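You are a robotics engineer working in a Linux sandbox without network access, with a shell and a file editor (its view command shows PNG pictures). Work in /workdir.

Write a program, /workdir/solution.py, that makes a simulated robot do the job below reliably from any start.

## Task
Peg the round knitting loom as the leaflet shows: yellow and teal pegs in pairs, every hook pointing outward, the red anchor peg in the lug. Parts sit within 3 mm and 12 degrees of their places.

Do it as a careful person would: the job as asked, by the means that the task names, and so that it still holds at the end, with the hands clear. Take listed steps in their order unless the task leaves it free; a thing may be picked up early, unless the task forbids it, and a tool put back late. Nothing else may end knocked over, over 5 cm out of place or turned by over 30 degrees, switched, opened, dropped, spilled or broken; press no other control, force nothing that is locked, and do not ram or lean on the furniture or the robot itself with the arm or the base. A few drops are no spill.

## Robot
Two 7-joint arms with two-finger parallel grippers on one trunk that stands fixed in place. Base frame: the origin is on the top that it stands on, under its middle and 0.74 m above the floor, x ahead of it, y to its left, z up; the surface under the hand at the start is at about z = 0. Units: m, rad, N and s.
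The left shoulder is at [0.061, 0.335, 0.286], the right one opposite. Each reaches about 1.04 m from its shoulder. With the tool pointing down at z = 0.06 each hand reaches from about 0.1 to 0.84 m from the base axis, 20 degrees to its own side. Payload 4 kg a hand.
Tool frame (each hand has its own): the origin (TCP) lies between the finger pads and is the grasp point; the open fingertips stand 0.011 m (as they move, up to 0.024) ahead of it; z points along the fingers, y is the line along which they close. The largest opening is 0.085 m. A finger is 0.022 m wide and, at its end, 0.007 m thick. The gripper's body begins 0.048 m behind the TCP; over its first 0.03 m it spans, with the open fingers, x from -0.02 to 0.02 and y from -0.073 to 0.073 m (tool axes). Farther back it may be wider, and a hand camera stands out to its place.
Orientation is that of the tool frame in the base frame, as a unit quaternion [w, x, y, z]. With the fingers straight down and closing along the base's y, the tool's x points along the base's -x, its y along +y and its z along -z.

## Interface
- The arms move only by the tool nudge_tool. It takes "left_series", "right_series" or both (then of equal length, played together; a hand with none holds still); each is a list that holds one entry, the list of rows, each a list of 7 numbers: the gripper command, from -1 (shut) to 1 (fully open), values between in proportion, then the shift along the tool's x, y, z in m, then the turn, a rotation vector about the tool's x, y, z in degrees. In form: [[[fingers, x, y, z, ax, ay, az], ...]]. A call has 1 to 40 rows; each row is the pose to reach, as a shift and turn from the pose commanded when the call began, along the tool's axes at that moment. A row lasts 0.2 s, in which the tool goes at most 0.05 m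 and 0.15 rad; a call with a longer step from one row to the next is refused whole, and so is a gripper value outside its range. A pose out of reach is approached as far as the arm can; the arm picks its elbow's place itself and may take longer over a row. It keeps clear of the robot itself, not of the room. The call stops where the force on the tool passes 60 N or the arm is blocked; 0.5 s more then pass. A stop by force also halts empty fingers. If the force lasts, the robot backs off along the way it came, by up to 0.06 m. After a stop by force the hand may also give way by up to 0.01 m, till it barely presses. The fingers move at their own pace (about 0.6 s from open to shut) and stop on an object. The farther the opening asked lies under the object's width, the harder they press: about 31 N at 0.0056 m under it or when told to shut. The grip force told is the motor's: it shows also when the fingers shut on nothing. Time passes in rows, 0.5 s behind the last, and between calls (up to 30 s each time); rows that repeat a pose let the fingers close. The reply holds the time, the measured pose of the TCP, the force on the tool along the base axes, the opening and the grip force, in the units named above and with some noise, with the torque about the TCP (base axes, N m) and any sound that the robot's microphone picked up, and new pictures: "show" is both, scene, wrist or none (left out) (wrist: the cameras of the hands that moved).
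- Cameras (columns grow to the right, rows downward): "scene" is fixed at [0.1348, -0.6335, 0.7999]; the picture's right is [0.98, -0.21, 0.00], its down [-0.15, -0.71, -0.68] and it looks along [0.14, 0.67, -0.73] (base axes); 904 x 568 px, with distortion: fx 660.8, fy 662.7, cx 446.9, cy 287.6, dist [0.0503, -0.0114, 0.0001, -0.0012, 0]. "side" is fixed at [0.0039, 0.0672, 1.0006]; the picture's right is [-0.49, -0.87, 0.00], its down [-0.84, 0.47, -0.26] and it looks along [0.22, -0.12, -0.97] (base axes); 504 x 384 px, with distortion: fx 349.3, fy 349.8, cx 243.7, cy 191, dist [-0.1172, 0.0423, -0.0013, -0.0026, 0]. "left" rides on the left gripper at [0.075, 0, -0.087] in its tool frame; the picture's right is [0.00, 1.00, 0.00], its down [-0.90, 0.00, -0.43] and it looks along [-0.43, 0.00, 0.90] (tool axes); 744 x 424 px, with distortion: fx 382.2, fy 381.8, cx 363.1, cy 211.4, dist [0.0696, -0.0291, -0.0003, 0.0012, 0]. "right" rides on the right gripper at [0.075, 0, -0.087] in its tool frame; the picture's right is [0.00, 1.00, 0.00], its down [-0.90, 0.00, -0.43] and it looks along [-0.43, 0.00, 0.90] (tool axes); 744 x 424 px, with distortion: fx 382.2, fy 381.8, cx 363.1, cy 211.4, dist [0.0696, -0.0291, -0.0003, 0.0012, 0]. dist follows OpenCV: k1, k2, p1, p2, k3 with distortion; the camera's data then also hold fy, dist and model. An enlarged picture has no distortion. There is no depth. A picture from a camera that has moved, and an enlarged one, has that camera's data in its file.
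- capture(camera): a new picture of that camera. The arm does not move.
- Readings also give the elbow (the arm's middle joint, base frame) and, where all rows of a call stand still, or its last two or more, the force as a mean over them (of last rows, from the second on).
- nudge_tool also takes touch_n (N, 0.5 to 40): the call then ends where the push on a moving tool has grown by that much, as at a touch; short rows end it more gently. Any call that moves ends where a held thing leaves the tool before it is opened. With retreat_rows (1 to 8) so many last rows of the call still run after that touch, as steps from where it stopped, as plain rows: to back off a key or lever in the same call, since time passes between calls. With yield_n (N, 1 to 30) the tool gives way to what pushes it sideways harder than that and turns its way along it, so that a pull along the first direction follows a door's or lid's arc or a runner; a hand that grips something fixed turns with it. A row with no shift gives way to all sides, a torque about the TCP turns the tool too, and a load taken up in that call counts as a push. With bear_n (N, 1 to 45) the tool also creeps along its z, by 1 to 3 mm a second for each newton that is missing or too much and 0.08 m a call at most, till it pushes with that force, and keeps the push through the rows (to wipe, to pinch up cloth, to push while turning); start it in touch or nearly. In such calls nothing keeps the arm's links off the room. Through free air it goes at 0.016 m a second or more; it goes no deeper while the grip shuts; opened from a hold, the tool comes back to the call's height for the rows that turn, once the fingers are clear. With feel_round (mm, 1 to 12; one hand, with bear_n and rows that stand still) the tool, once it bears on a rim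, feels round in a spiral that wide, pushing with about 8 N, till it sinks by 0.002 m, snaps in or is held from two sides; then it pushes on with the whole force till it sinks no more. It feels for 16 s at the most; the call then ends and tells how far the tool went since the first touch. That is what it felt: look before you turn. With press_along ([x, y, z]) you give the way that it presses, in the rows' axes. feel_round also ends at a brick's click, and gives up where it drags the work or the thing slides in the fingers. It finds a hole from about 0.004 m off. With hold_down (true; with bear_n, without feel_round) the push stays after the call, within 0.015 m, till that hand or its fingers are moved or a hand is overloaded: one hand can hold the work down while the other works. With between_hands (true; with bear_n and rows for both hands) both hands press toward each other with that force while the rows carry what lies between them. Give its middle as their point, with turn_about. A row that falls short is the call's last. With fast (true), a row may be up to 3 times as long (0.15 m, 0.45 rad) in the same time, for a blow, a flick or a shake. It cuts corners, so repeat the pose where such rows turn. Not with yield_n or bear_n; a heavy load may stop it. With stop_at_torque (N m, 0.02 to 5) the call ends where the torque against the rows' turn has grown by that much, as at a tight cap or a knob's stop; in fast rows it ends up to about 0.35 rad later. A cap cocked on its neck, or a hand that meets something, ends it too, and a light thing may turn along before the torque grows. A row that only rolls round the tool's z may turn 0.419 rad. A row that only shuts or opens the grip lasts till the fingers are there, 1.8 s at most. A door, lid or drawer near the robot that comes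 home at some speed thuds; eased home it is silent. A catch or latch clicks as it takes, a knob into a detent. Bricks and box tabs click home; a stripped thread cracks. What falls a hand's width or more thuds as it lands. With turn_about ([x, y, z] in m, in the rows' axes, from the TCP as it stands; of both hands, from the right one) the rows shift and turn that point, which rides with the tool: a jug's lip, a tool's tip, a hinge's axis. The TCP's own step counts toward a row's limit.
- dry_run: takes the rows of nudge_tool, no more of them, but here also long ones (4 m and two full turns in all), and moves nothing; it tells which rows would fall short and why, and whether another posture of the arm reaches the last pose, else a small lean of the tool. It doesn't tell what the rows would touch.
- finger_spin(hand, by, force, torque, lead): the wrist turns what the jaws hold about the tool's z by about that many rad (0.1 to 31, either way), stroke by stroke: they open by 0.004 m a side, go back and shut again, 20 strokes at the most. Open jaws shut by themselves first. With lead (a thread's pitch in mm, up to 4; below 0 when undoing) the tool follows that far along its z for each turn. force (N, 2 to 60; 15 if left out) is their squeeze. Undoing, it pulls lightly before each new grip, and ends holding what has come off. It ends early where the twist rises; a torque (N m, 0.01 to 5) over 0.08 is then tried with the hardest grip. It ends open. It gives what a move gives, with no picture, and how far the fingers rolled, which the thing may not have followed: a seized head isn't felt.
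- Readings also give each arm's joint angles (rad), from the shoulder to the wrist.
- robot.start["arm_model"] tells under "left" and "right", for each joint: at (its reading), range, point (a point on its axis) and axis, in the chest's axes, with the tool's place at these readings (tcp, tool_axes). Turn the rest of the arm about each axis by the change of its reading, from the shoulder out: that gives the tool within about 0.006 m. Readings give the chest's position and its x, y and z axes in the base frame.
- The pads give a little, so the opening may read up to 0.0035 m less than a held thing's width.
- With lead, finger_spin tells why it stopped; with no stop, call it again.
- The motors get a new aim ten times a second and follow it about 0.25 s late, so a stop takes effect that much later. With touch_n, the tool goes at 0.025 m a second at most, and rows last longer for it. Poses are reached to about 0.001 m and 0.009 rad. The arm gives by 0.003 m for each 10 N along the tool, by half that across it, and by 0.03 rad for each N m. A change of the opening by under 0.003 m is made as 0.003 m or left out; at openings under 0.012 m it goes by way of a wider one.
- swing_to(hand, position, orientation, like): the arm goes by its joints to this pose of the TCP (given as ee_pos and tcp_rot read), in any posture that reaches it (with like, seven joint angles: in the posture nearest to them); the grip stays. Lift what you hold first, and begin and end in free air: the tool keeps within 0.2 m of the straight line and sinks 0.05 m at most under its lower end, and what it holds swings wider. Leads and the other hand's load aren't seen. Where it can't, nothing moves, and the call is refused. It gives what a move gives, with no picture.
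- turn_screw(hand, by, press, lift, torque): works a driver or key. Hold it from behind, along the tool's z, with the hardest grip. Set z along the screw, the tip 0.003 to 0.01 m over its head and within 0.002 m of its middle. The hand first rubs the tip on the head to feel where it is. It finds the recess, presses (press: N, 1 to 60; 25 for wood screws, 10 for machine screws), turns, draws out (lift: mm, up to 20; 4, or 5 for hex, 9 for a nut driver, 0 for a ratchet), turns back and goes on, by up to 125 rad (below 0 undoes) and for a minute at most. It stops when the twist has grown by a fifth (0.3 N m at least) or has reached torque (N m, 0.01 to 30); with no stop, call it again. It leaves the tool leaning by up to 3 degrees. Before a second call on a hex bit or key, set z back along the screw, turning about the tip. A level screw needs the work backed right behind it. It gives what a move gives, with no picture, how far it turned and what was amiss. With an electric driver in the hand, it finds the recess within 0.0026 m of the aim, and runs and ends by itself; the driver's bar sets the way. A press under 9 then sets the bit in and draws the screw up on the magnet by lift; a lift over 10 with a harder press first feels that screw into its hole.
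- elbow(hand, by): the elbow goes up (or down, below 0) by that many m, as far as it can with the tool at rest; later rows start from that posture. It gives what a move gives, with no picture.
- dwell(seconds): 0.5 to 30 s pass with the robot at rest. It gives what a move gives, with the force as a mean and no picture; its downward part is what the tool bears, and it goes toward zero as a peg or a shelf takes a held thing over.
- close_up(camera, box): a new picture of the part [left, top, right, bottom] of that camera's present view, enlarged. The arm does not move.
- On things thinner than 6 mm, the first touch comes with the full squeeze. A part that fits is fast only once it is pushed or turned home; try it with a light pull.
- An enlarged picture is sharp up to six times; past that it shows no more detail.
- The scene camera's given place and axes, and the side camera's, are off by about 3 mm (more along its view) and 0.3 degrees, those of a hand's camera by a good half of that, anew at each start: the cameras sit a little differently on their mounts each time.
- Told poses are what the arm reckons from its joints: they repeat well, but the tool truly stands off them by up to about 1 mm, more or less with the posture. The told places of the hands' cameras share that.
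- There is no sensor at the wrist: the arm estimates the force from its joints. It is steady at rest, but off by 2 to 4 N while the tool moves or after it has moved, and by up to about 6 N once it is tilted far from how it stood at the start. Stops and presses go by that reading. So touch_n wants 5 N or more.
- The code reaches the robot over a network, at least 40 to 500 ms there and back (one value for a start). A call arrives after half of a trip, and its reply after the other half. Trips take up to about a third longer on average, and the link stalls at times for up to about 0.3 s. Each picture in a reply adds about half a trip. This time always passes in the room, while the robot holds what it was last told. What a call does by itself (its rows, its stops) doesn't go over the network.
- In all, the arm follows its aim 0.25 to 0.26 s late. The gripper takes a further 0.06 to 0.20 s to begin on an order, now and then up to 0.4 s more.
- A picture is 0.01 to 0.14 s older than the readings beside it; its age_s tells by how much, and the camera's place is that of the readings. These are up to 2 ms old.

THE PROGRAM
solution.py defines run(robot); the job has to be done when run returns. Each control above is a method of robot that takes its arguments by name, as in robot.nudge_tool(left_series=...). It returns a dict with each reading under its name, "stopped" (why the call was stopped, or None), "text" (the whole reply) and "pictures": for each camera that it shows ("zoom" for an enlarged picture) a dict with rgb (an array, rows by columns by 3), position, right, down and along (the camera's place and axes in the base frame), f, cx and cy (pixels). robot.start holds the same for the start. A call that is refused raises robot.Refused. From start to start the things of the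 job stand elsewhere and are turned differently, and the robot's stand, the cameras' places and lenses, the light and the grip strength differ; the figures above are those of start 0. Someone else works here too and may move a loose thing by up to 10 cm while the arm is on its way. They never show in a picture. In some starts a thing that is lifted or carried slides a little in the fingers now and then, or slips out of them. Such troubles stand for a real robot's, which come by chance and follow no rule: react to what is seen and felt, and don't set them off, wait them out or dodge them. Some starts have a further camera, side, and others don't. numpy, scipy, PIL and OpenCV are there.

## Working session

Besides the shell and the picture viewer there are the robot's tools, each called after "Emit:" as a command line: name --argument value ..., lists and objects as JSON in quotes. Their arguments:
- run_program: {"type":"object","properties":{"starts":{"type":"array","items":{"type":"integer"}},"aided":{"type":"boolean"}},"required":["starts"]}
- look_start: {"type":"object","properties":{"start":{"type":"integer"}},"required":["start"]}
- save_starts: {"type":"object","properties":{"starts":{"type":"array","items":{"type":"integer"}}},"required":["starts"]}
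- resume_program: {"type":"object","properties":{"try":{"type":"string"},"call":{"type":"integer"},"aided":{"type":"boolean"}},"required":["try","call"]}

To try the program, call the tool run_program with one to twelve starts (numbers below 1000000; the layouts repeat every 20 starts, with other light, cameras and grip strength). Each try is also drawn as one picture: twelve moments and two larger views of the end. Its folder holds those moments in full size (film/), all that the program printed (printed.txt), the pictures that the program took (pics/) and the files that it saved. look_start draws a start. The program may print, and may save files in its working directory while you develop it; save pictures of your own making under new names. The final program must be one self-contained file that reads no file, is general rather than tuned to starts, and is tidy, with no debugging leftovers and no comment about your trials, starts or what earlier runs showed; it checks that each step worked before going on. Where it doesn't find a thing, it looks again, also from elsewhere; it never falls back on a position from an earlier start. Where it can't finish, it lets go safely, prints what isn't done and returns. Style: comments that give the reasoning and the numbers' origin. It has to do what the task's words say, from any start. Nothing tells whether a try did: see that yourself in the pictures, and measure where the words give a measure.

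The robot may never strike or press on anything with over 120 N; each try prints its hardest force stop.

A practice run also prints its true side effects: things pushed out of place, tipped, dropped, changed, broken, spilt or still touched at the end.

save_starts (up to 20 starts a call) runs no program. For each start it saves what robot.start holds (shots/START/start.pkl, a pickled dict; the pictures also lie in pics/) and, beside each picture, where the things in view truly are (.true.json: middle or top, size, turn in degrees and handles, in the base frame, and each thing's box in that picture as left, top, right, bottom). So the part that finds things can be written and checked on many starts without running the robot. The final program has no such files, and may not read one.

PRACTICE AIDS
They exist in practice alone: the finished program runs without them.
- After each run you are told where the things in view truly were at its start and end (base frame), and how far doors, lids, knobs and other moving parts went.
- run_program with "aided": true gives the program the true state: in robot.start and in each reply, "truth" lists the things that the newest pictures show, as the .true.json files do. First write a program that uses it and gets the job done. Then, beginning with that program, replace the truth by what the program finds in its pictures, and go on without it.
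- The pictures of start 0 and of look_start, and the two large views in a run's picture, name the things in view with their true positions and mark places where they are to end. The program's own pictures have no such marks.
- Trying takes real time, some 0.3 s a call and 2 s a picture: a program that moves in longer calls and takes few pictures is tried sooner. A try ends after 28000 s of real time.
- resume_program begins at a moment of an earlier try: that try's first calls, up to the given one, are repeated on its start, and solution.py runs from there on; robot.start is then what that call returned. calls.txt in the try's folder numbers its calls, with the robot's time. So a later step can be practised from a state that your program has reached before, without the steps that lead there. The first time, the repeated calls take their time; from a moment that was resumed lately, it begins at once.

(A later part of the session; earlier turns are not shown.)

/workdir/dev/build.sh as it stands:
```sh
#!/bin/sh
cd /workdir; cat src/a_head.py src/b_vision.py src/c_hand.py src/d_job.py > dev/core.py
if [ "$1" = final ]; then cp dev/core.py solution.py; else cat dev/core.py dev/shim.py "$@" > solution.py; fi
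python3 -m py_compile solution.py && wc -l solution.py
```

```bash
cd /workdir; cat dev/shim.py dev/hook_late.py dev/hook_drop.py dev/tr.sh dev/t14.py dev/sub.py; ls runs
```

```text
# ======================= development shim (not part of the final program) =======================
import pickle, time, traceback, sys
LOG=[]; TRUTH=[]; _print=print; CFG={}
np.set_printoptions(precision=1,suppress=True,linewidth=200)
def note(*a):
    with open('notes.txt','a') as f: f.write(' '.join(map(str,a))+'\n')
NP=[0]
def print(*a):
    note('##',*a); NP[0]+=1
    if (NP[0]<9 and 'inject' not in str(a)) or 'one:' in str(a): _print(*[str(x)[:70] for x in a])
def _who():
    f=sys._getframe(2); n=[]
    while f and len(n)<3:
        if not f.f_code.co_name.startswith(('<','_','look_from','wide_views')): n.append(f.f_code.co_name)
        f=f.f_back
    return '/'.join(n[:2])
_look=Hand.look
def _look2(self,point,zoom):
    v=_look(self,point,zoom); p=self.reply['pictures']['zoom']; t=self.reply.get('truth')
    if t: TRUTH[:]=t
    v.index=len(LOG)
    LOG.append(dict(tag=_who(),hand=self.name,pic=dict(p,rgb=cv2.imencode('.png',p['rgb'])[1]),pose=self.pose,truth=t,width=self.width,mount=self.mount,point=point,
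        other=(lambda o:(o.pose,o.width,o.held and (o.held.colour,o.held.pose.copy())))(JOB[0].other(self)),held=self.held and (self.held.colour,self.held.pose.copy()),ring=JOB[0].ring,pegs=[(q.colour,q.pose.copy(),q.sunk) for q in JOB[0].pegs],clock=self.reply['clock']))
    return v
Hand.look=_look2
def _d(A,B): D=inv(A)@B; return np.r_[D[:3,3]*1e3,turn_of(D)]
def _truth(peg):
    c=apply(peg.pose,np.array([2.05*MM*(peg.shape is LOOM_PEG),0,peg.shape.length/2])); T=[t for t in TRUTH if 'peg' in t['name']]
    if not T: return ''
    t=min(T,key=lambda t:norm(t['centre']-c)); return 'truth-est %s tilt %d/%d yaw %d'%((t['centre']-c)*1e3,t['tilt'],tilt(peg.pose),(t['yaw']-heading(peg.pose[:,0]))%180-90)
def _wrap(name,after,owner=None):
    f=getattr(owner,name) if owner else globals()[name]
    def _w(*a,**k):
        t=time.process_time(); pre=[x.pose.copy() if isinstance(x,Peg) else None for x in a]; r=f(*a,**k); after(r,a,pre,time.process_time()-t); return r
    setattr(owner,name,_w) if owner else globals().__setitem__(name,_w)
_wrap('remeasure',lambda r,a,p,t: note('  #%d remeasure'%a[0][0].index,a[1].colour,'%.2f'%r,_d(p[1],a[1].pose),_truth(a[1])))
_mh=measure_held
def measure_held(v,h,sunk=False):
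    r=_mh(v,h,sunk); note('  #%d held %.2f'%(v.index,r[1]),_d(h.held.pose,r[0]),'w %.1f'%(h.width*1e3),_truth(Peg(h.held.colour,h.pose@r[0]))); return r
_wrap('measure_stray',lambda r,a,p,t: note('  stray',a[2]*1e3,(r[0].middle*1e3,round(tilt(r[0].pose)),r[0].sunk,round(r[1],2)),'%.1fs'%t))
_wrap('see_seat',lambda r,a,p,t: note('  ring',_d(a[2],r)),Job)
_wrap('calibrate',lambda r,a,p,t: note('calib',a[1].name,r is not None and np.r_[r[:3,3]*1e3,heading(r[:,0])],_d(MOUNT,a[1].mount)[:3]),Job)
_wrap('survey',lambda r,a,p,t: note('survey',[(q.colour[0],*np.round((q.pose-a[0].ring)[:2,3]*1e3).astype(int).tolist(),round(heading(q.pose[:,0]))) for q in a[0].pegs]),Job)
def _plan(r,a,p,t): note('plan %.1fs'%t,r and (r[0].name,r[1].colour,r[1].middle*1e3,'grip',r[2][:3,3]*1e3,round(180-tilt(r[2])),round(heading(r[2][:,0])),'seat',[round(heading((inv(a[0].ring)@s)[:,3])) for s in r[3]]),'t=%d'%max(h.reply['clock'] for h in a[0].hands))
_wrap('plan_standing',_plan,Job); _wrap('plan_lifting',_plan,Job); _wrap('plan_drag',lambda r,a,p,t: print('drag %.1fs'%t,str(r and (r[0].name,r[2]*1e3,round(heading(r[1][:,0])),round(180-tilt(r[1])))),a[1].middle*1e3),Job)
_wrap('plan_hand_over',lambda r,a,p,t: note('  handover plan %.1fs'%t,r and (r[0][:3,2],r[1][:3,3]*1e3,round(180-tilt(r[1])),round(heading(r[1][:,0])))),Job)
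_wrap('push_home',lambda r,a,p,t: note('  push',r,'lag',(a[1].pose-a[1].aim)[:3,3]*1e3) or (r or _print('blocked')),Job)
_wrap('let_go',lambda r,a,p,t: note('  seated',_d(a[2],a[0].pegs[-1].pose),_truth(a[0].pegs[-1])),Job)
_wrap('lay_down',lambda r,a,p,t: print('laid down'),Job)
_wrap('rack_seats',lambda r,a,p,t: print('to rack'),Job)
JOB=[]
_sw=Hand.swing
def _sw2(self,g,j):
    try: _sw(self,g,j)
    except Setback as e: note('## no swing',self.name,g[:3,3]*1e3,g[:3,2],self.pose[:3,3]*1e3,_who(),str(e)[:60]); raise
Hand.swing=_sw2
_call=Hand.call; ELB=[0,0]
def _call2(self,control,goal,give,**k):
    try: return _call(self,control,goal,give,**k)
    finally:
        e=self.reply[self.name+'_elbow']; j=self.reply[self.name+'_joint angles']
        ELB[0]=max(ELB[0],abs(e[1])); ELB[1]=max(ELB[1],abs(j[2]))
        if abs(e[1])>0.45 or abs(j[2])>0.7: note('  elbow',self.name,np.array(e)*1e3,np.array(j),_who())
        if 'leant' in self.reply['text']: print('LEANT',self.name)
        if 'touch_n' in k and CFG.get('force'): note('  feel',self.pose[:3,3]*1e3,goal[:3,3]*1e3,self.reply[self.name+'_contact_force'],self.reply['stopped'])
Hand.call=_call2
def run(robot):
    job=Job(robot); JOB[:]=[job]; t=time.process_time()
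    NP[0]=0
    if 'hook' in globals(): hook(job,robot)
    try:
        try: job.work()
        finally: job.finish()
    except Exception: note(traceback.format_exc()); _print(traceback.format_exc()[-600:])
    finally: pickle.dump(LOG,open('log.pkl','wb')); note('cpu %.0f'%(time.process_time()-t),'elbow y %.3f joint3 %.2f'%tuple(ELB))
def hook(job,robot):
    rng=np.random.default_rng(int(abs(robot.start['left_ee_pos'][0])*1e6)+SEED)
    call=Hand.call; dropped=[0]; reds=[0]
    def call2(self,control,goal,give,**k):
        key=self.name+'_series'; f=sys._getframe(2)
        if self.held and key in k and f.f_code.co_name=='travel' and f.f_back.f_back.f_code.co_name=='insert' and len(k[key][0])>7 and not getattr(self.held,'safe',0):
            self.held.safe=1; red=self.held.colour=='red'; n=sum(map(job.seated,job.pegs))
            if (red and reds[0]<2) or (not red and dropped[0]<3 and rng.random()<(0.08 if n<6 else 0.45)):
                rows=k[key][0]; n=int(rng.integers(max(3,len(rows)//2),len(rows)+1)); rows=rows[:n]+[[0.0]+r[1:] for r in (rows+[rows[-1]]*3)[n:n+3]]
                self.reply=control(**{key:[rows]}); self.aim=self.pose; self.move(self.aim,opening=SHUT); dropped[0]+=not red; reds[0]+=red
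                raise Setback('injected drop')
        return call(self,control,goal,give,**k)
    Hand.call=call2
SEED=1
def hook(job,robot,P=0.55):
    rng=np.random.default_rng(int(abs(robot.start['left_ee_pos'][0])*1e6)+SEED)
    call=Hand.call; dropped=[0]
    def call2(self,control,goal,give,**k):
        key=self.name+'_series'; f=sys._getframe(2)
        if self.held and key in k and f.f_code.co_name=='travel' and f.f_back.f_back.f_code.co_name=='insert' and len(k[key][0])>9 and dropped[0]<9 and not getattr(self.held,'safe',0):
            self.held.safe=1
            if rng.random()<(0.75 if self.held.colour=='red' else P):
                rows=k[key][0]; n=int(rng.integers(3,len(rows)+1)); rows=rows[:n]+[[0.0]+r[1:] for r in (rows+[rows[-1]]*3)[n:n+3]]
                self.reply=control(**{key:[rows]}); self.aim=self.pose; self.move(self.aim,opening=SHUT); dropped[0]+=1
                raise Setback('injected drop')
        return call(self,control,goal,give,**k)
    Hand.call=call2
    w=job.work
    def work2(): w(); (job.step() and w())
    job.work=work2
SEED=0
#!/bin/sh
# trouble lines of a run
grep -E "^##|False|stray|Error|plan.*90, " runs/$1/notes.txt | sed 's/array//g; s/[][(),]//g; s/  */ /g; s/Setback: //; s/; the commanded.*//; s/ False / /' | tr -d "'" | cut -c1-${2:-90} | tr '\n' '|' | sed 's/|##/\n##/g'; echo
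exec(open('dev/off.py').read())
import os,re
def cases(runs):
    out=[]
    for run in runs:
        L=load(run); i=0
        while i<len(L):
            if L[i]['tag'].startswith('examine'):
                j=i
                while j<len(L) and L[j]['tag'].startswith('examine') and np.allclose(L[j]['point'],L[i]['point']) and L[j]['hand']==L[i]['hand']: j+=1
                g=L[i]['point']; known=[Peg(*p) for p in L[i]['pegs']]
                T=[t for e in L[i:j] for t in e['truth'] or [] if 'peg' in t['name'] and all(norm(k.middle-t['centre'])>.008 for k in known)]
                if T and j-i>1:
                    t=min(T,key=lambda t:norm(t['centre']-g))
                    if norm(t['centre']-g)<.06: out.append((run,i,L[i:j],t))
                i=j
            else: i+=1
    return out
if not os.path.exists('/tmp/cases.pkl') or 'new' in sys.argv:
    runs=[r[5:] for r in sorted(glob.glob('runs/0*_*')) if int(r[5:8])>=10 and os.path.exists(r+'/log.pkl')]
    pickle.dump(cases(runs),open('/tmp/cases.pkl','wb'))
C=pickle.load(open('/tmp/cases.pkl','rb'))
def colour_of(views,t):
    if 'anchor' in t['name']: return 'red'
    return max(('yellow','teal'),key=lambda c:sum(cv2.blur(v.colours[c],(9,9))[tuple(np.clip(v.project(np.array(t['centre'])).astype(int),0,[743,423])[::-1])] for v in views))
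def judge(p,t):
    if p is None: return 'NONE',True
    s=p.surface; cen=apply(p.pose,np.array([2.05*MM*(p.shape is LOOM_PEG),0,p.shape.length/2])); d=norm(cen-t['centre'])*1e3; dt=tilt(p.pose)-t['tilt']
    return 'd %.1f tilt %d/%d'%(d,tilt(p.pose),t['tilt']),d>3 or abs(dt)>6
if __name__=='__main__':
    ims=[];n=0;bad=0;t0=time.time()
    for run,i,E,t in C:
        if 'red' in sys.argv and 'anchor' not in t['name']: continue
        if 'lying' in sys.argv and t['tilt']<10: continue
        views=[mv(e) for e in E]; c=colour_of(views,t); known=[Peg(*p) for p in E[0]['pegs']]
        p,su=measure_stray(views,c,E[0]['point'],E[0]['ring'],known); s,b=judge(p,t); s+=' sup %.2f'%su; b|=su<0.7; n+=1; bad+=b
        if b:
            print(run,i,c,np.array(t['centre'])*1e3,s,len(views))
            for v in (views+views)[:3]:
                im=img(v); 
                if p: draww(im,v,p.shape,p.pose,c,p.sunk)
                u=v.project(np.array(t['centre'])).astype(int); m=np.dstack([(v.colours[c]*v.without(known)*255).astype('u1')]*3)
                crop=lambda im: cv2.getRectSubPix(im,(210,240),(float(u[0]),float(u[1])))
                ims.append(np.hstack([crop(im),crop(m)]))
    print(n,'cases',bad,'bad %.1fs each'%((time.time()-t0)/n))
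    if ims: sheet(ims[:21],3,420)
A='src/a_head.py'; V='src/b_vision.py'; H='src/c_hand.py'; J='src/d_job.py'
def sub(f,a,b):
    s=open(f).read(); assert s.count(a)==1,(f,s.count(a),a); open(f,'w').write(s.replace(a,b))
def between(f,a,b,new):
    s=open(f).read(); i=s.index(a); j=s.index(b,i) if b else len(s); open(f,'w').write(s[:i]+new+s[j:])
002_start0
003_start0
004_start0
005_start0
006_start1
006_start6
007_start1
007_start2
007_start3
007_start4
007_start5
007_start7
007_start8
007_start9
008_start0
009_start0
010_start0
010_start1
010_start2
010_start3
011_start10
011_start11
011_start4
011_start5
011_start6
011_start7
011_start8
011_start9
012_start12
012_start13
012_start14
013_start12
014_start12
015_start0
016_start14
017_start14
018_start1
018_start15
018_start16
018_start17
018_start18
018_start19
019_start17
```

```bash
cd /workdir; (timeout 570 python3 dev/t14.py lying 2>&1 | tail -30); sh dev/build.sh dev/hook_late.py
```

```text
012_start13 116 teal [250.  58.  17.] d 36.0 tilt 87/88 sup 0.94 3
018_start18 116 red [ 62. -44.   7.] d 14.6 tilt 128/81 sup 0.53 2
018_start18 119 red [ 62. -44.   7.] d 13.5 tilt 124/81 sup 0.59 2
018_start18 122 red [ 62. -44.   7.] d 2.1 tilt 74/81 sup 0.56 3
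018_start18 126 red [ 62. -44.   7.] d 2.0 tilt 72/81 sup 0.57 3
018_start18 131 red [ 62. -44.   7.] d 1.7 tilt 71/81 sup 0.54 3
018_start18 139 red [ 70. -43.   8.] d 10.6 tilt 120/83 sup 0.64 3
018_start18 147 red [ 77. -44.   7.] d 1.4 tilt 88/82 sup 0.68 3
018_start18 156 red [ 77. -44.   7.] d 0.7 tilt 95/82 sup 0.72 3
118 cases 9 bad 3.5s each
1613 solution.py
```

View /workdir/pics/a.jpg

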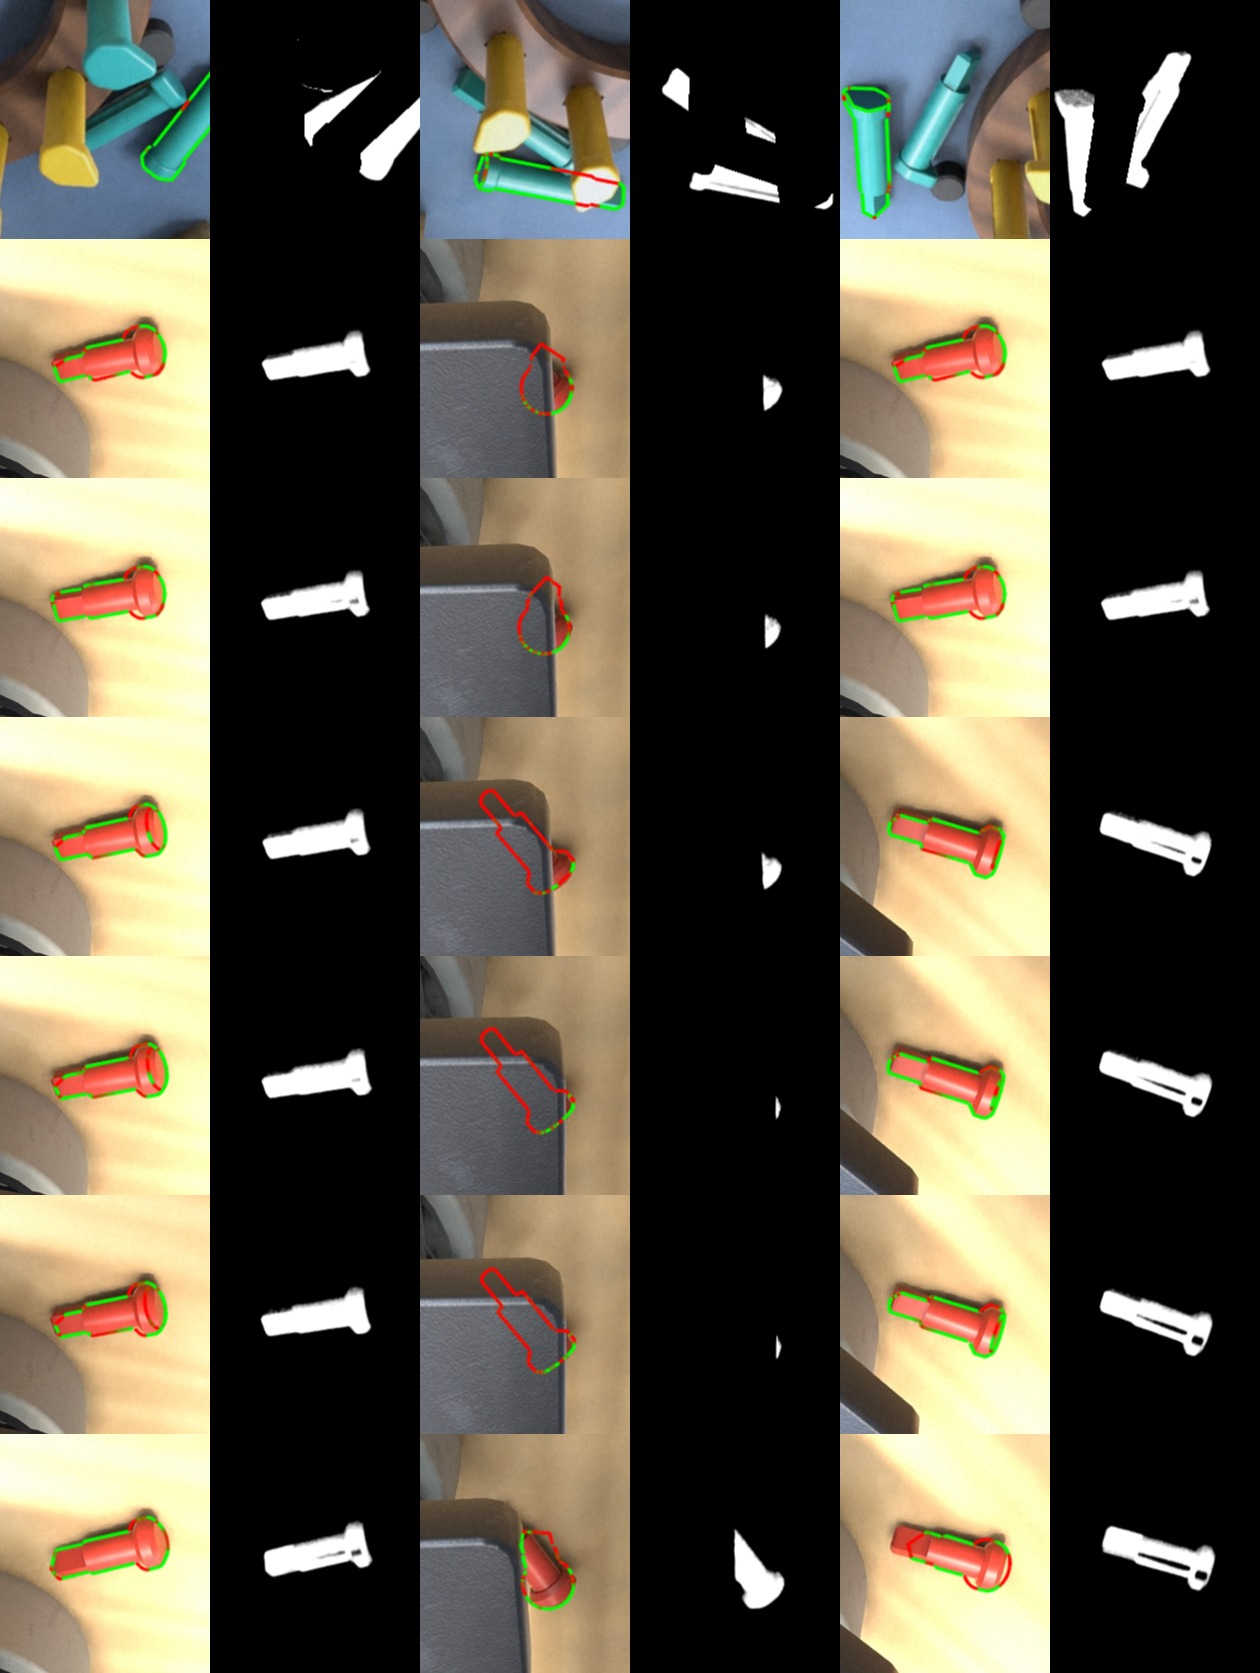

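Emit:
run_program --starts '[15,16,19,1,14,8]' --aided true

```text
start 15: the program ran to its end; ended at 993 s after 500 calls; force stops 0; side effects: none; picture: runs/020_start15/film.png
truly, at the start (base frame, m): loom peg middle [0.24, -0.3, 0.042], turned -90.0 degrees; loom peg middle [0.24, 0.095, 0.042], turned -90.0 degrees; loom peg middle [0.31, 0.095, 0.042], turned -90.0 degrees; loom peg middle [0.31, -0.255, 0.042], turned -90.0 degrees; loom peg middle [0.31, 0.185, 0.042], turned -90.0 degrees; loom peg middle [0.31, -0.3, 0.042], turned -90.0 degrees; loom peg middle [0.24, 0.14, 0.042], turned -90.0 degrees; loom peg middle [0.24, -0.255, 0.042], turned -90.0 degrees; loom peg middle [0.31, -0.345, 0.042], turned -90.0 degrees; loom peg middle [0.24, 0.185, 0.042], turned -90.0 degrees; loom peg middle [0.24, -0.345, 0.042], turned -90.0 degrees; loom peg middle [0.31, 0.14, 0.042], turned -90.0 degrees; anchor peg middle [0.421, -0.237, 0.03], turned -152.0 degrees; knitting loom leaflet middle [0.635, -0.08, 0.133], turned -90.0 degrees; loom project board middle [0.357, -0.08, 0.014], turned -90.0 degrees; loom ring middle [0.298, -0.08, 0.02], turned -90.0 degrees
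truly, at the end (base frame, m): loom peg middle [0.248, -0.097, 0.046], turned -74.0 degrees; loom peg middle [0.329, -0.016, 0.046], turned 165.0 degrees; loom peg middle [0.329, -0.144, 0.046], turned 15.0 degrees; loom peg middle [0.248, -0.063, 0.046], turned -105.0 degrees; loom peg middle [0.376, -0.097, 0.046], turned 74.0 degrees; loom peg middle [0.359, -0.127, 0.046], turned 45.0 degrees; loom peg middle [0.359, -0.033, 0.046], turned 136.0 degrees; loom peg middle [0.295, -0.144, 0.046], turned -17.0 degrees; loom peg middle [0.265, -0.127, 0.046], turned -45.0 degrees; loom peg middle [0.295, -0.016, 0.046], turned -165.0 degrees; loom peg middle [0.265, -0.033, 0.046], turned -135.0 degrees; loom peg middle [0.376, -0.063, 0.046], turned 105.0 degrees; anchor peg middle [0.22, -0.08, 0.038], turned -90.0 degrees; red jumper middle [0.183, -0.749, 0.028], its own corners (two of the hem, then the upper outer ends) [[0.192, -0.656, 0.005], [0.236, -0.861, 0.002], [0.173, -0.77, 0.001], [0.161, -0.757, 0.001]], the middle of its top edge [0.255, -0.773, 0.002], 15% lying open
drag 0.5s ('right', array([-5.7, 13.9,  0. ]), 112, 15) [ 333.5 -106.4   16. ]
drag 0.5s ('right', array([ 0., 15.,  0.]), -45, 0) [330.4 -99.9  16.9]
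drag 0.6s ('right', array([ 0., 15.,  0.]), 0, 0) [330.  -95.7  16.5]
drag 0.6s ('right', array([ 0., 15.,  0.]), 0, 0) [330.8 -87.3  16.3]
laid down
Done: all 13 pegs are seen in their sockets.

start 16: the program ran to its end; ended at 910 s after 468 calls; force stops 0; side effects: none; picture: runs/020_start16/film.png
truly, at the start (base frame, m): loom peg middle [0.24, -0.3, 0.042], turned -90.0 degrees; loom peg middle [0.24, 0.095, 0.042], turned -90.0 degrees; loom peg middle [0.31, 0.095, 0.042], turned -90.0 degrees; loom peg middle [0.31, -0.255, 0.042], turned -90.0 degrees; loom peg middle [0.31, 0.185, 0.042], turned -90.0 degrees; loom peg middle [0.31, -0.3, 0.042], turned -90.0 degrees; loom peg middle [0.24, 0.14, 0.042], turned -90.0 degrees; loom peg middle [0.24, -0.255, 0.042], turned -90.0 degrees; loom peg middle [0.31, -0.345, 0.042], turned -90.0 degrees; loom peg middle [0.24, 0.185, 0.042], turned -90.0 degrees; loom peg middle [0.24, -0.345, 0.042], turned -90.0 degrees; loom peg middle [0.31, 0.14, 0.042], turned -90.0 degrees; anchor peg middle [0.35, -0.281, 0.03], turned -14.0 degrees; knitting loom leaflet middle [0.635, -0.08, 0.133], turned -90.0 degrees; loom project board middle [0.357, -0.08, 0.014], turned -90.0 degrees; loom ring middle [0.298, -0.08, 0.02], turned -90.0 degrees
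truly, at the end (base frame, m): loom peg middle [0.248, -0.097, 0.046], turned -76.0 degrees; loom peg middle [0.376, -0.097, 0.046], turned 74.0 degrees; loom peg middle [0.376, -0.063, 0.046], turned 105.0 degrees; loom peg middle [0.295, -0.144, 0.046], turned -17.0 degrees; loom peg middle [0.329, -0.016, 0.046], turned 165.0 degrees; loom peg middle [0.359, -0.126, 0.046], turned 45.0 degrees; loom peg middle [0.359, -0.033, 0.046], turned 135.0 degrees; loom peg middle [0.248, -0.063, 0.046], turned -107.0 degrees; loom peg middle [0.265, -0.127, 0.046], turned -45.0 degrees; loom peg middle [0.295, -0.016, 0.046], turned -164.0 degrees; loom peg middle [0.265, -0.033, 0.046], turned -136.0 degrees; loom peg middle [0.329, -0.144, 0.046], turned 15.0 degrees; anchor peg middle [0.22, -0.08, 0.038], turned -92.0 degrees; red jumper middle [0.183, -0.749, 0.028], its own corners (two of the hem, then the upper outer ends) [[0.192, -0.656, 0.005], [0.236, -0.861, 0.002], [0.173, -0.77, 0.001], [0.161, -0.757, 0.001]], the middle of its top edge [0.255, -0.773, 0.002], 15% lying open
Done: all 13 pegs are seen in their sockets.

start 19: the program ran to its end; ended at 1207 s after 573 calls; force stops 0; side effects: none; picture: runs/020_start19/film.png
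truly, at the start (base frame, m): loom peg middle [0.24, -0.25, 0.042], turned -90.0 degrees; loom peg middle [0.24, 0.145, 0.042], turned -90.0 degrees; loom peg middle [0.31, 0.145, 0.042], turned -90.0 degrees; loom peg middle [0.31, -0.205, 0.042], turned -90.0 degrees; loom peg middle [0.31, 0.235, 0.042], turned -90.0 degrees; loom peg middle [0.31, -0.25, 0.042], turned -90.0 degrees; loom peg middle [0.24, 0.19, 0.042], turned -90.0 degrees; loom peg middle [0.24, -0.205, 0.042], turned -90.0 degrees; loom peg middle [0.31, -0.295, 0.042], turned -90.0 degrees; loom peg middle [0.24, 0.235, 0.042], turned -90.0 degrees; loom peg middle [0.24, -0.295, 0.042], turned -90.0 degrees; loom peg middle [0.31, 0.19, 0.042], turned -90.0 degrees; anchor peg middle [0.428, -0.034, 0.03], turned -5.0 degrees; knitting loom leaflet middle [0.635, -0.03, 0.133], turned -90.0 degrees; loom project board middle [0.357, -0.03, 0.014], turned -90.0 degrees; loom ring middle [0.298, -0.03, 0.02], turned -90.0 degrees
truly, at the end (base frame, m): loom peg middle [0.359, -0.077, 0.046], turned 45.0 degrees; loom peg middle [0.295, 0.034, 0.046], turned -165.0 degrees; loom peg middle [0.33, -0.094, 0.046], turned 15.0 degrees; loom peg middle [0.248, -0.013, 0.046], turned -105.0 degrees; loom peg middle [0.329, 0.034, 0.046], turned 165.0 degrees; loom peg middle [0.265, -0.077, 0.046], turned -45.0 degrees; loom peg middle [0.265, 0.017, 0.046], turned -135.0 degrees; loom peg middle [0.376, -0.013, 0.046], turned 104.0 degrees; loom peg middle [0.248, -0.047, 0.046], turned -75.0 degrees; loom peg middle [0.376, -0.047, 0.046], turned 75.0 degrees; loom peg middle [0.295, -0.094, 0.046], turned -15.0 degrees; loom peg middle [0.359, 0.017, 0.046], turned 135.0 degrees; anchor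 peg middle [0.335, -0.021, 0.016], turned 46.0 degrees; red jumper middle [0.183, -0.699, 0.028], its own corners (two of the hem, then the upper outer ends) [[0.192, -0.606, 0.005], [0.236, -0.811, 0.002], [0.173, -0.72, 0.001], [0.161, -0.707, 0.001]], the middle of its top edge [0.255, -0.723, 0.002], 15% lying open
laid down
laid down
drag 1.0s ('left', array([-13.9,  -5.7,   0. ]), -158, 15) [346.6 -15.4  16.4]
drag 0.6s ('left', array([ -5.7, -13.9,   0. ]), 22, 0) [336.8 -21.4  15.9]
Not done: 1 red not set.

start 1: the program ran to its end; ended at 1923 s after 852 calls; force stops 0; side effects: none; picture: runs/020_start1/film.png
truly, at the start (base frame, m): loom peg middle [0.24, -0.35, 0.042], turned -90.0 degrees; loom peg middle [0.24, 0.045, 0.042], turned -90.0 degrees; loom peg middle [0.31, 0.045, 0.042], turned -90.0 degrees; loom peg middle [0.31, -0.305, 0.042], turned -90.0 degrees; loom peg middle [0.31, 0.135, 0.042], turned -90.0 degrees; loom peg middle [0.31, -0.35, 0.042], turned -90.0 degrees; loom peg middle [0.24, 0.09, 0.042], turned -90.0 degrees; loom peg middle [0.24, -0.305, 0.042], turned -90.0 degrees; loom peg middle [0.31, -0.395, 0.042], turned -90.0 degrees; loom peg middle [0.24, 0.135, 0.042], turned -90.0 degrees; loom peg middle [0.24, -0.395, 0.042], turned -90.0 degrees; loom peg middle [0.31, 0.09, 0.042], turned -90.0 degrees; anchor peg middle [0.41, -0.321, 0.03], turned 7.0 degrees; knitting loom leaflet middle [0.635, -0.13, 0.133], turned -90.0 degrees; loom project board middle [0.357, -0.13, 0.014], turned -90.0 degrees; loom ring middle [0.298, -0.13, 0.02], turned -90.0 degrees
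truly, at the end (base frame, m): loom peg middle [0.265, -0.177, 0.046], turned -46.0 degrees; loom peg middle [0.295, -0.066, 0.046], turned -164.0 degrees; loom peg middle [0.329, -0.194, 0.046], turned 15.0 degrees; loom peg middle [0.248, -0.113, 0.046], turned -104.0 degrees; loom peg middle [0.329, -0.066, 0.046], turned 165.0 degrees; loom peg middle [0.248, -0.147, 0.046], turned -75.0 degrees; loom peg middle [0.376, -0.113, 0.046], turned 104.0 degrees; loom peg middle [0.295, -0.194, 0.046], turned -15.0 degrees; loom peg middle [0.359, -0.177, 0.046], turned 45.0 degrees; loom peg middle [0.376, -0.147, 0.046], turned 75.0 degrees; loom peg middle [0.265, -0.083, 0.046], turned -135.0 degrees; loom peg middle [0.359, -0.083, 0.046], turned 135.0 degrees; anchor peg middle [0.22, -0.13, 0.038], turned -90.0 degrees; red jumper middle [0.183, -0.799, 0.028], its own corners (two of the hem, then the upper outer ends) [[0.192, -0.706, 0.005], [0.236, -0.911, 0.002], [0.173, -0.82, 0.001], [0.161, -0.807, 0.001]], the middle of its top edge [0.255, -0.823, 0.002], 15% lying open
drag 0.6s ('right', array([ -5.7, -13.9,   0. ]), 67, 0) [ 326.7 -118.    15.3]
drag 0.7s ('right', array([ -5.7, -13.9,   0. ]), 67, 0) [ 324.7 -125.2   15.7]
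drag 0.7s ('right', array([-10.6, -10.6,   0. ]), 45, 0) [ 324.1 -132.    14.9]
laid down
drag 0.6s ('right', array([-15.,   0.,   0.]), 0, 0) [ 336.8 -136.5   15.8]
Done: all 13 pegs are seen in their sockets.

start 14: the program ran to its end; ended at 920 s after 497 calls; force stops 0; side effects: none; picture: runs/020_start14/film.png
truly, at the start (base frame, m): loom peg middle [0.19, -0.15, 0.042], turned -90.0 degrees; loom peg middle [0.19, 0.245, 0.042], turned -90.0 degrees; loom peg middle [0.26, 0.245, 0.042], turned -90.0 degrees; loom peg middle [0.26, -0.105, 0.042], turned -90.0 degrees; loom peg middle [0.26, 0.335, 0.042], turned -90.0 degrees; loom peg middle [0.26, -0.15, 0.042], turned -90.0 degrees; loom peg middle [0.19, 0.29, 0.042], turned -90.0 degrees; loom peg middle [0.19, -0.105, 0.042], turned -90.0 degrees; loom peg middle [0.26, -0.195, 0.042], turned -90.0 degrees; loom peg middle [0.19, 0.335, 0.042], turned -90.0 degrees; loom peg middle [0.19, -0.195, 0.042], turned -90.0 degrees; loom peg middle [0.26, 0.29, 0.042], turned -90.0 degrees; anchor peg middle [0.372, 0.106, 0.03], turned -165.0 degrees; knitting loom leaflet middle [0.585, 0.07, 0.133], turned -90.0 degrees; loom ring middle [0.248, 0.07, 0.02], turned -90.0 degrees; loom project board middle [0.307, 0.07, 0.014], turned -90.0 degrees
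truly, at the end (base frame, m): loom peg middle [0.215, 0.023, 0.046], turned -45.0 degrees; loom peg middle [0.198, 0.053, 0.046], turned -75.0 degrees; loom peg middle [0.326, 0.087, 0.046], turned 107.0 degrees; loom peg middle [0.279, 0.006, 0.046], turned 14.0 degrees; loom peg middle [0.245, 0.134, 0.046], turned -164.0 degrees; loom peg middle [0.309, 0.023, 0.046], turned 45.0 degrees; loom peg middle [0.198, 0.087, 0.046], turned -105.0 degrees; loom peg middle [0.245, 0.006, 0.046], turned -15.0 degrees; loom peg middle [0.326, 0.053, 0.046], turned 75.0 degrees; loom peg middle [0.279, 0.134, 0.046], turned 165.0 degrees; loom peg middle [0.215, 0.117, 0.046], turned -135.0 degrees; loom peg middle [0.309, 0.117, 0.046], turned 134.0 degrees; anchor peg middle [0.17, 0.07, 0.038], turned -90.0 degrees; red jumper middle [0.133, -0.599, 0.028], its own corners (two of the hem, then the upper outer ends) [[0.142, -0.506, 0.005], [0.185, -0.711, 0.002], [0.122, -0.62, 0.001], [0.11, -0.607, 0.001]], the middle of its top edge [0.205, -0.624, 0.002], 15% lying open
blocked
drag 0.6s ('left', array([32.3, 13.4,  0. ]), 22, 0) [245.9  67.   16.7]
Done: all 13 pegs are seen in their sockets.

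start 8: the program ran to its end; ended at 1030 s after 511 calls; force stops 0; side effects: none; picture: runs/020_start8/film.png
truly, at the start (base frame, m): loom peg middle [0.24, -0.35, 0.042], turned -90.0 degrees; loom peg middle [0.24, 0.045, 0.042], turned -90.0 degrees; loom peg middle [0.31, 0.045, 0.042], turned -90.0 degrees; loom peg middle [0.31, -0.305, 0.042], turned -90.0 degrees; loom peg middle [0.31, 0.135, 0.042], turned -90.0 degrees; loom peg middle [0.31, -0.35, 0.042], turned -90.0 degrees; loom peg middle [0.24, 0.09, 0.042], turned -90.0 degrees; loom peg middle [0.24, -0.305, 0.042], turned -90.0 degrees; loom peg middle [0.31, -0.395, 0.042], turned -90.0 degrees; loom peg middle [0.24, 0.135, 0.042], turned -90.0 degrees; loom peg middle [0.24, -0.395, 0.042], turned -90.0 degrees; loom peg middle [0.31, 0.09, 0.042], turned -90.0 degrees; anchor peg middle [0.475, -0.33, 0.03], turned 1.0 degrees; knitting loom leaflet middle [0.635, -0.13, 0.133], turned -90.0 degrees; loom project board middle [0.357, -0.13, 0.014], turned -90.0 degrees; loom ring middle [0.298, -0.13, 0.02], turned -90.0 degrees
truly, at the end (base frame, m): loom peg middle [0.376, -0.147, 0.046], turned 74.0 degrees; loom peg middle [0.295, -0.066, 0.046], turned -165.0 degrees; loom peg middle [0.248, -0.113, 0.046], turned -105.0 degrees; loom peg middle [0.295, -0.194, 0.046], turned -16.0 degrees; loom peg middle [0.359, -0.177, 0.046], turned 46.0 degrees; loom peg middle [0.248, -0.147, 0.046], turned -75.0 degrees; loom peg middle [0.329, -0.194, 0.046], turned 15.0 degrees; loom peg middle [0.359, -0.083, 0.046], turned 135.0 degrees; loom peg middle [0.265, -0.177, 0.046], turned -47.0 degrees; loom peg middle [0.329, -0.066, 0.046], turned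 165.0 degrees; loom peg middle [0.265, -0.083, 0.046], turned -135.0 degrees; loom peg middle [0.376, -0.113, 0.046], turned 105.0 degrees; anchor peg middle [0.22, -0.13, 0.038], turned 90.0 degrees; red jumper middle [0.183, -0.799, 0.028], its own corners (two of the hem, then the upper outer ends) [[0.192, -0.706, 0.005], [0.235, -0.911, 0.002], [0.172, -0.82, 0.001], [0.16, -0.807, 0.001]], the middle of its top edge [0.255, -0.824, 0.002], 15% lying open
Setback: the teal peg has shifted too far in the fingers
Setback: the teal peg has shifted too far in the fingers
to rack
Setback: the red peg has shifted in the fingers
Done: all 13 pegs are seen in their sockets.
```

```bash
cd /workdir; for r in 020_start19 020_start1; do echo == $r; sh dev/tr.sh $r 110; done; tail -25 runs/020_start19/notes.txt | cut -c1-170; grep -h -E "cpu|elbow" runs/020_*/notes.txt | cut -c1-150
```

```text
== 020_start19
 stray 430. -44. 21. 427.9 -34.2 30.2 0 np.float640.95 3.4s
## injected drop| stray 382. 104. 21. 379.6 97.2 17.1 82 np.float640.94 3.4s|plan 1.0s left teal 379.6 97.2 17.1 grip -21. -0.5 16. 90 167 seat t=391
## no swing left 372.6 21.6 239.3 -0.4 -0.7 -0.5 372.9 79.4 160.4 travel/go the left arm refused a move: it fo
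## injected drop| stray 328. -16. 21. 323.8 -8.4 14.9 88 np.float640.91 3.2s|plan 5.0s left teal 323.8 -8.4 14.9 grip 14.6 -12.9 46. 90 -71 seat t=474
## laid down| stray 456. 120. 21. 446.2 119.6 15.2 88 np.float640.95 3.5s|plan 1.0s left teal 446.2 119.6 15.2 grip 16.4 -10.5 16. 90 -62 seat t=530
## injected drop| stray 292. -174. 21. 291.2 -183.9 15.5 88 np.float640.84 3.4s|plan 3.6s right teal 291.2 -183.9 15.5 grip 16.1 11. 46. 90 3 seat t=625
## laid down| stray 450. -330. 21. 447.3 -330.4 15.3 89 np.float640.98 3.5s|plan 2.5s right teal 447.3 -330.4 15.3 grip 16.9 9.8 16. 90 1 seat t=674
## injected drop| stray 344. -14. 21. 346.9 -15.4 16.5 82 np.float640.78 2.9s| stray 344. -14. 21. 346.6 -15.4 16.4 82 np.float640.86 5.8s
## drag 1.0s left -13.9 -5.7 0. -158 15 346.6 -15.4 16.4| stray 338. -20. 21. 336.8 -21.4 15.9 81 np.float640.97 3.1s
## drag 0.6s left -5.7 -13.9 0. 22 0 336.8 -21.4 15.9| stray 338. -18. 21. 337.8 -19.5 16.2 81 np.float640.98 2.8s
## drag 0.6s left -5.7 -13.9 0. 22 0 337.8 -19.5 16.2| stray 340. -18. 21. 338.5 -19.2 16.3 82 np.float640.98 2.9s
## drag 0.6s left -5.7 -13.9 0. -158 15 338.5 -19.2 16.3| stray 338. -18. 21. 337.9 -19.8 16.1 82 np.float640.98 3.0s
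## drag 0.6s left -5.7 -13.9 0. 22 0 337.9 -19.8 16.1| stray 340. -18. 21. 338.5 -19.7 16.1 81 np.float640.8 2.9s
## drag 0.6s left -5.7 -13.9 0. 22 0 338.5 -19.7 16.1| stray 336. -20. 21. 335.6 -21.6 15.8 81 np.float640.96 2.7s
## drag 0.6s left -0. -15. 0. 0 0 335.6 -21.6 15.8| stray 336. -20. 21. 335.5 -21.3 15.9 82 np.float640.97 3.3s
## Not done: 1 red not set.|
== 020_start1
 stray 412. -332. 21. 410.5 -320.6 30.4 0 np.float640.9 3.7s
## injected drop| stray 348. -54. 21. 354.6 -52.1 47.9 1 np.float640.98 3.5s
## injected drop| stray 326. -108. 21. 326.7 -118. 15.3 88 np.float640.85 3.2s
## drag 0.6s right -5.7 -13.9 0. 67 0 326.7 -118. 15.3| stray 326. -116. 21. 324.7 -125.2 15.7 89 np.float640.94 3.3s
## drag 0.7s right -5.7 -13.9 0. 67 0 324.7 -125.2 15.7| stray 326. -122. 21. 324.1 -132. 14.9 89 np.float640.95 3.5s
## drag 0.7s right -10.6 -10.6 0. 45 0 324.1 -132. 14.9| stray 318. -130. 21. 318.6 -138.3 15.3 89 np.float640.99 3.5s|plan 5.1s right teal 318.6 -138.3 15.3 grip 18.1 -10.7 34. 90 154 seat t=603
## laid down| stray 458. 20. 21. 447. 19.6 15. 89 np.float640.98 3.7s|plan 1.1s right teal 447. 19.6 15. grip 17.7 -11.3 16. 90 148 seat t=668
## injected drop| stray 338. -146. 21. 336.8 -136.5 15.8 89 np.float640.97 3.0s
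## drag 0.6s right -15. 0. 0. 0 0 336.8 -136.5 15.8| stray 330. -146. 21. 327.4 -136.6 15.2 89 np.float640.96 3.3s
## drag 0.6s right -13.9 -5.7 0. -23 0 327.4 -136.6 15.2| stray 322. -152. 21. 320.1 -141. 15.6 89 np.float640.93 3.6s
## drag 0.7s right 0. 15. 0. -90 0 320.1 -141. 15.6| stray 322. -152. 21. 320.1 -141. 15.3 89 np.float640.94 3.7s
## drag 0.8s right 0. 15. 0. -90 0 320.1 -141. 15.3| stray 322. -150. 21. 319.9 -139.5 15.5 89 np.float640.94 3.6s
## drag 0.7s right 5.7 13.9 0. -112 0 319.9 -139.5 15.5| stray 322. -146. 21. 320. -136. 15.5 90 np.float640.94 3.7s
## drag 0.7s right 5.7 13.9 0. -112 0 320. -136. 15.5| stray 322. -140. 21. 321.2 -130. 15.3 89 np.float640.81 3.4s
## drag 0.7s right -5.7 -13.9 0. -68 0 321.2 -130. 15.3| stray 322. -142. 21. 320.4 -132.2 15.4 89 np.float640.92 3.4s
## drag 0.7s right 0. 15. 0. -90 0 320.4 -132.2 15.4| stray 322. -142. 21. 319.9 -131.4 14.9 89 np.float640.96 3.8s
## drag 0.7s right 0. 15. 0. -90 0 319.9 -131.4 14.9| stray 322. -142. 21. 319.9 -130.9 15.2 89 np.float640.97 3.4s
## drag 0.7s right 0. 15. 0. -90 0 319.9 -130.9 15.2| stray 322. -142. 21. 320. -130.8 15.2 90 np.float640.95 3.4s
## drag 0.6s right -5.7 -13.9 0. -113 0 320. -130.8 15.2| stray 320. -144. 21. 319.6 -134.6 15.3 89 np.float640.79 3.4s| stray 320. -144. 21. 319.4 -134.4 15.3 90 np.float640.91 7.1s
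## injected drop| stray 374. -274. 21. 372.7 -276.7 30.1 180 np.float640.91 3.2s
## drag 0.3s right 35.4 35.4 0. -135 0 372.7 -276.7 30.1| stray 396. -246. 21. 396.8 -245.9 16.5 81 np.float640.96 3.3s|plan 1.7s right red 396.8 -245.9 16.5 grip -21. 0.6 10. 90 -1 seat t=1352
## injected drop| stray 350. 30. 21. 351. 31.2 30.1 180 np.float640.92 3.6s
## drag 0.3s right 50. 0. 0. 0 0 351. 31.2 30.1| stray 386. 30. 21. 387.3 29.4 16.3 82 np.float640.92 3.3s|plan 1.8s right red 387.3 29.4 16.3 grip -20.6 4. 10. 90 -6 seat t=1484
## drag 0.7s right 5.7 13.9 0. -112 0 319.4 -134.4 15.3| stray 322. -140. 21. 320.6 -129.7 15. 88 np.float640.86 3.7s
## drag 0.7s right -5.7 -13.9 0. -113 0 320.6 -129.7 15. | stray 322. -146. 21. 319.5 -136. 15. 90 np.float640.93 3.6s
## drag 0.7s right 5.7 13.9 0. -112 0 319.5 -136. 15. | stray 322. -144. 21. 319.9 -133.4 15.2 90 np.float640.96 3.4s
## drag 0.6s right 5.7 13.9 0. -112 0 319.9 -133.4 15.2| stray 322. -138. 21. 320.7 -127.7 15.6 90 np.float640.94 3.2s
## drag 0.7s right -5.7 -13.9 0. -113 0 320.7 -127.7 15.6| stray 322. -144. 21. 320.1 -132.8 15.5 90 np.float640.95 3.1s
## drag 0.6s right -10.6 -10.6 0. 45 0 320.1 -132.8 15.5| stray 316. -148. 21. 314.4 -138.8 15.4 88 np.float640.96 3.3s|plan 3.6s right teal 314.4 -138.8 15.4 grip -12.2 -17.1 16. 90 -155 seat t=1817
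## no swing right 372.7 -21.2 238.8 -0.4 0.8 -0.5 314.3 -122.7 160.1 travel/go the right arm refused a move: i
## Done: all 13 pegs are seen in their sockets.|
plan 0.8s None t=1050
plan 2.4s None t=1050
## drag 0.6s ('left', array([ -5.7, -13.9,   0. ]), 22, 0) [337.9 -19.8  16.1]
  #133 remeasure red 0.80 [ 0.1  0.   0.  -0.1 -0.  -0. ] truth-est [-0.5  0.7 -0.1] tilt 81/81 yaw -60
  stray [340. -18.  21.] (array([338.5, -19.7,  16.1]), 81, False, np.float64(0.8)) 2.9s
## drag 0.6s ('left', array([ -5.7, -13.9,   0. ]), 22, 0) [338.5 -19.7  16.1]
  #137 remeasure red 0.96 [-0. -0.  0. -0.  0. -0.] truth-est [-0.6  0.6  0.2] tilt 81/81 yaw 48
  stray [336. -20.  21.] (array([335.6, -21.6,  15.8]), 81, False, np.float64(0.96)) 2.7s
## drag 0.6s ('left', array([ -0., -15.,   0.]), 0, 0) [335.6 -21.6  15.8]
  #141 remeasure red 0.97 [ 0.  -0.1  0.  -0.1 -0.  -5.4] truth-est [-0.5  0.3  0.1] tilt 81/81 yaw 48
  stray [336. -20.  21.] (array([335.5, -21.3,  15.9]), 82, False, np.float64(0.97)) 3.3s
  #144 remeasure yellow 0.95 [-0.2  0.3  0.4  0.  -0.3 -1. ] truth-est [-0.5 -0.2  0.2] tilt 0/0 yaw 0
  #144 remeasure yellow 0.86 [-0.3  0.3  0.2  0.1 -0.2 -1.6] truth-est [-0.5  0.1  0.2] tilt 0/0 yaw 1
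  #144 remeasure yellow 0.94 [ 0.3  0.1  0.6  0.3 -0.6 -0.5] truth-est [-0.  -0.2  0. ] tilt 0/0 yaw 0
  #144 remeasure yellow 0.94 [ 0.1 -0.5  0.3 -0.1 -0.3  2.4] truth-est [-0.5  0.7 -0.2] tilt 0/0 yaw -1
  #144 remeasure yellow 0.91 [ 0.2 -0.2  0.1  0.2  0.9  0.7] truth-est [ 0.1  0.4 -0.1] tilt 0/0 yaw 0
  #144 remeasure yellow 0.89 [-0.6 -0.5  0.3 -0.3  0.7 -0. ] truth-est [-0.4  0.6 -0.1] tilt 0/0 yaw 0
  #144 remeasure teal 0.98 [-0.9 -0.2  0.6 -0.4 -0.8  0.2] truth-est [-0.5  0.8  0.3] tilt 0/0 yaw 0
  #144 remeasure teal 0.94 [-0.5 -0.5  1.2 -0.2 -0.9 -0.3] truth-est [-0.   0.9 -0. ] tilt 0/0 yaw 0
  #144 remeasure teal 0.94 [-0.2  0.3  0.5  0.4  0.2  0.1] truth-est [0.5 0.1 0.4] tilt 0/0 yaw 0
  #144 remeasure teal 0.97 [-0.5  0.6  0.7  0.3 -0.4 -0.8] truth-est [ 0.1 -0.   0.6] tilt 0/0 yaw 0
  #144 remeasure teal 0.96 [-0.6  0.2  0.4 -0.1 -0.4  0.9] truth-est [-0.6  0.4  0.3] tilt 0/0 yaw 0
  #144 remeasure teal 0.94 [ 0.5 -0.3  0.3  0.3 -0.5  1.4] truth-est [-0.  -0.  -0.2] tilt 0/0 yaw -1
## Not done: 1 red not set.
cpu 103 elbow y 0.404 joint3 0.60
cpu 229 elbow y 0.395 joint3 0.60
  elbow left [186.8 236.9 676. ] [ 0.7  0.4 -0.7  2.1  0.3  1.  -0.1] call2/move
  elbow left [191.1 234.9 674.1] [ 0.7  0.4 -0.7  2.   0.3  1.  -0.1] call2/move
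  elbow left [192.  234.2 673.9] [ 0.7  0.4 -0.7  2.   0.3  1.  -0.1] call2/move
cpu 74 elbow y 0.405 joint3 0.73
cpu 99 elbow y 0.383 joint3 0.59
cpu 67 elbow y 0.383 joint3 0.59
cpu 103 elbow y 0.404 joint3 0.60
  elbow left [269.  177.1 618.2] [ 0.7  0.7 -0.7  1.7  1.   0.7  2. ] call2/move
  elbow right [ 242.  -139.   614.1] [ 0.8  0.7 -0.7  1.7  0.9  1.1  0.8] call2/move
  elbow right [ 248.  -121.9  599.7] [ 0.9  0.7 -0.8  1.6  1.   1.2  1.1] call2/move
  elbow right [ 241.9 -120.9  603. ] [ 0.9  0.7 -0.7  1.6  1.1  1.2  1.1] call2/move
cpu 68 elbow y 0.392 joint3 0.77
```

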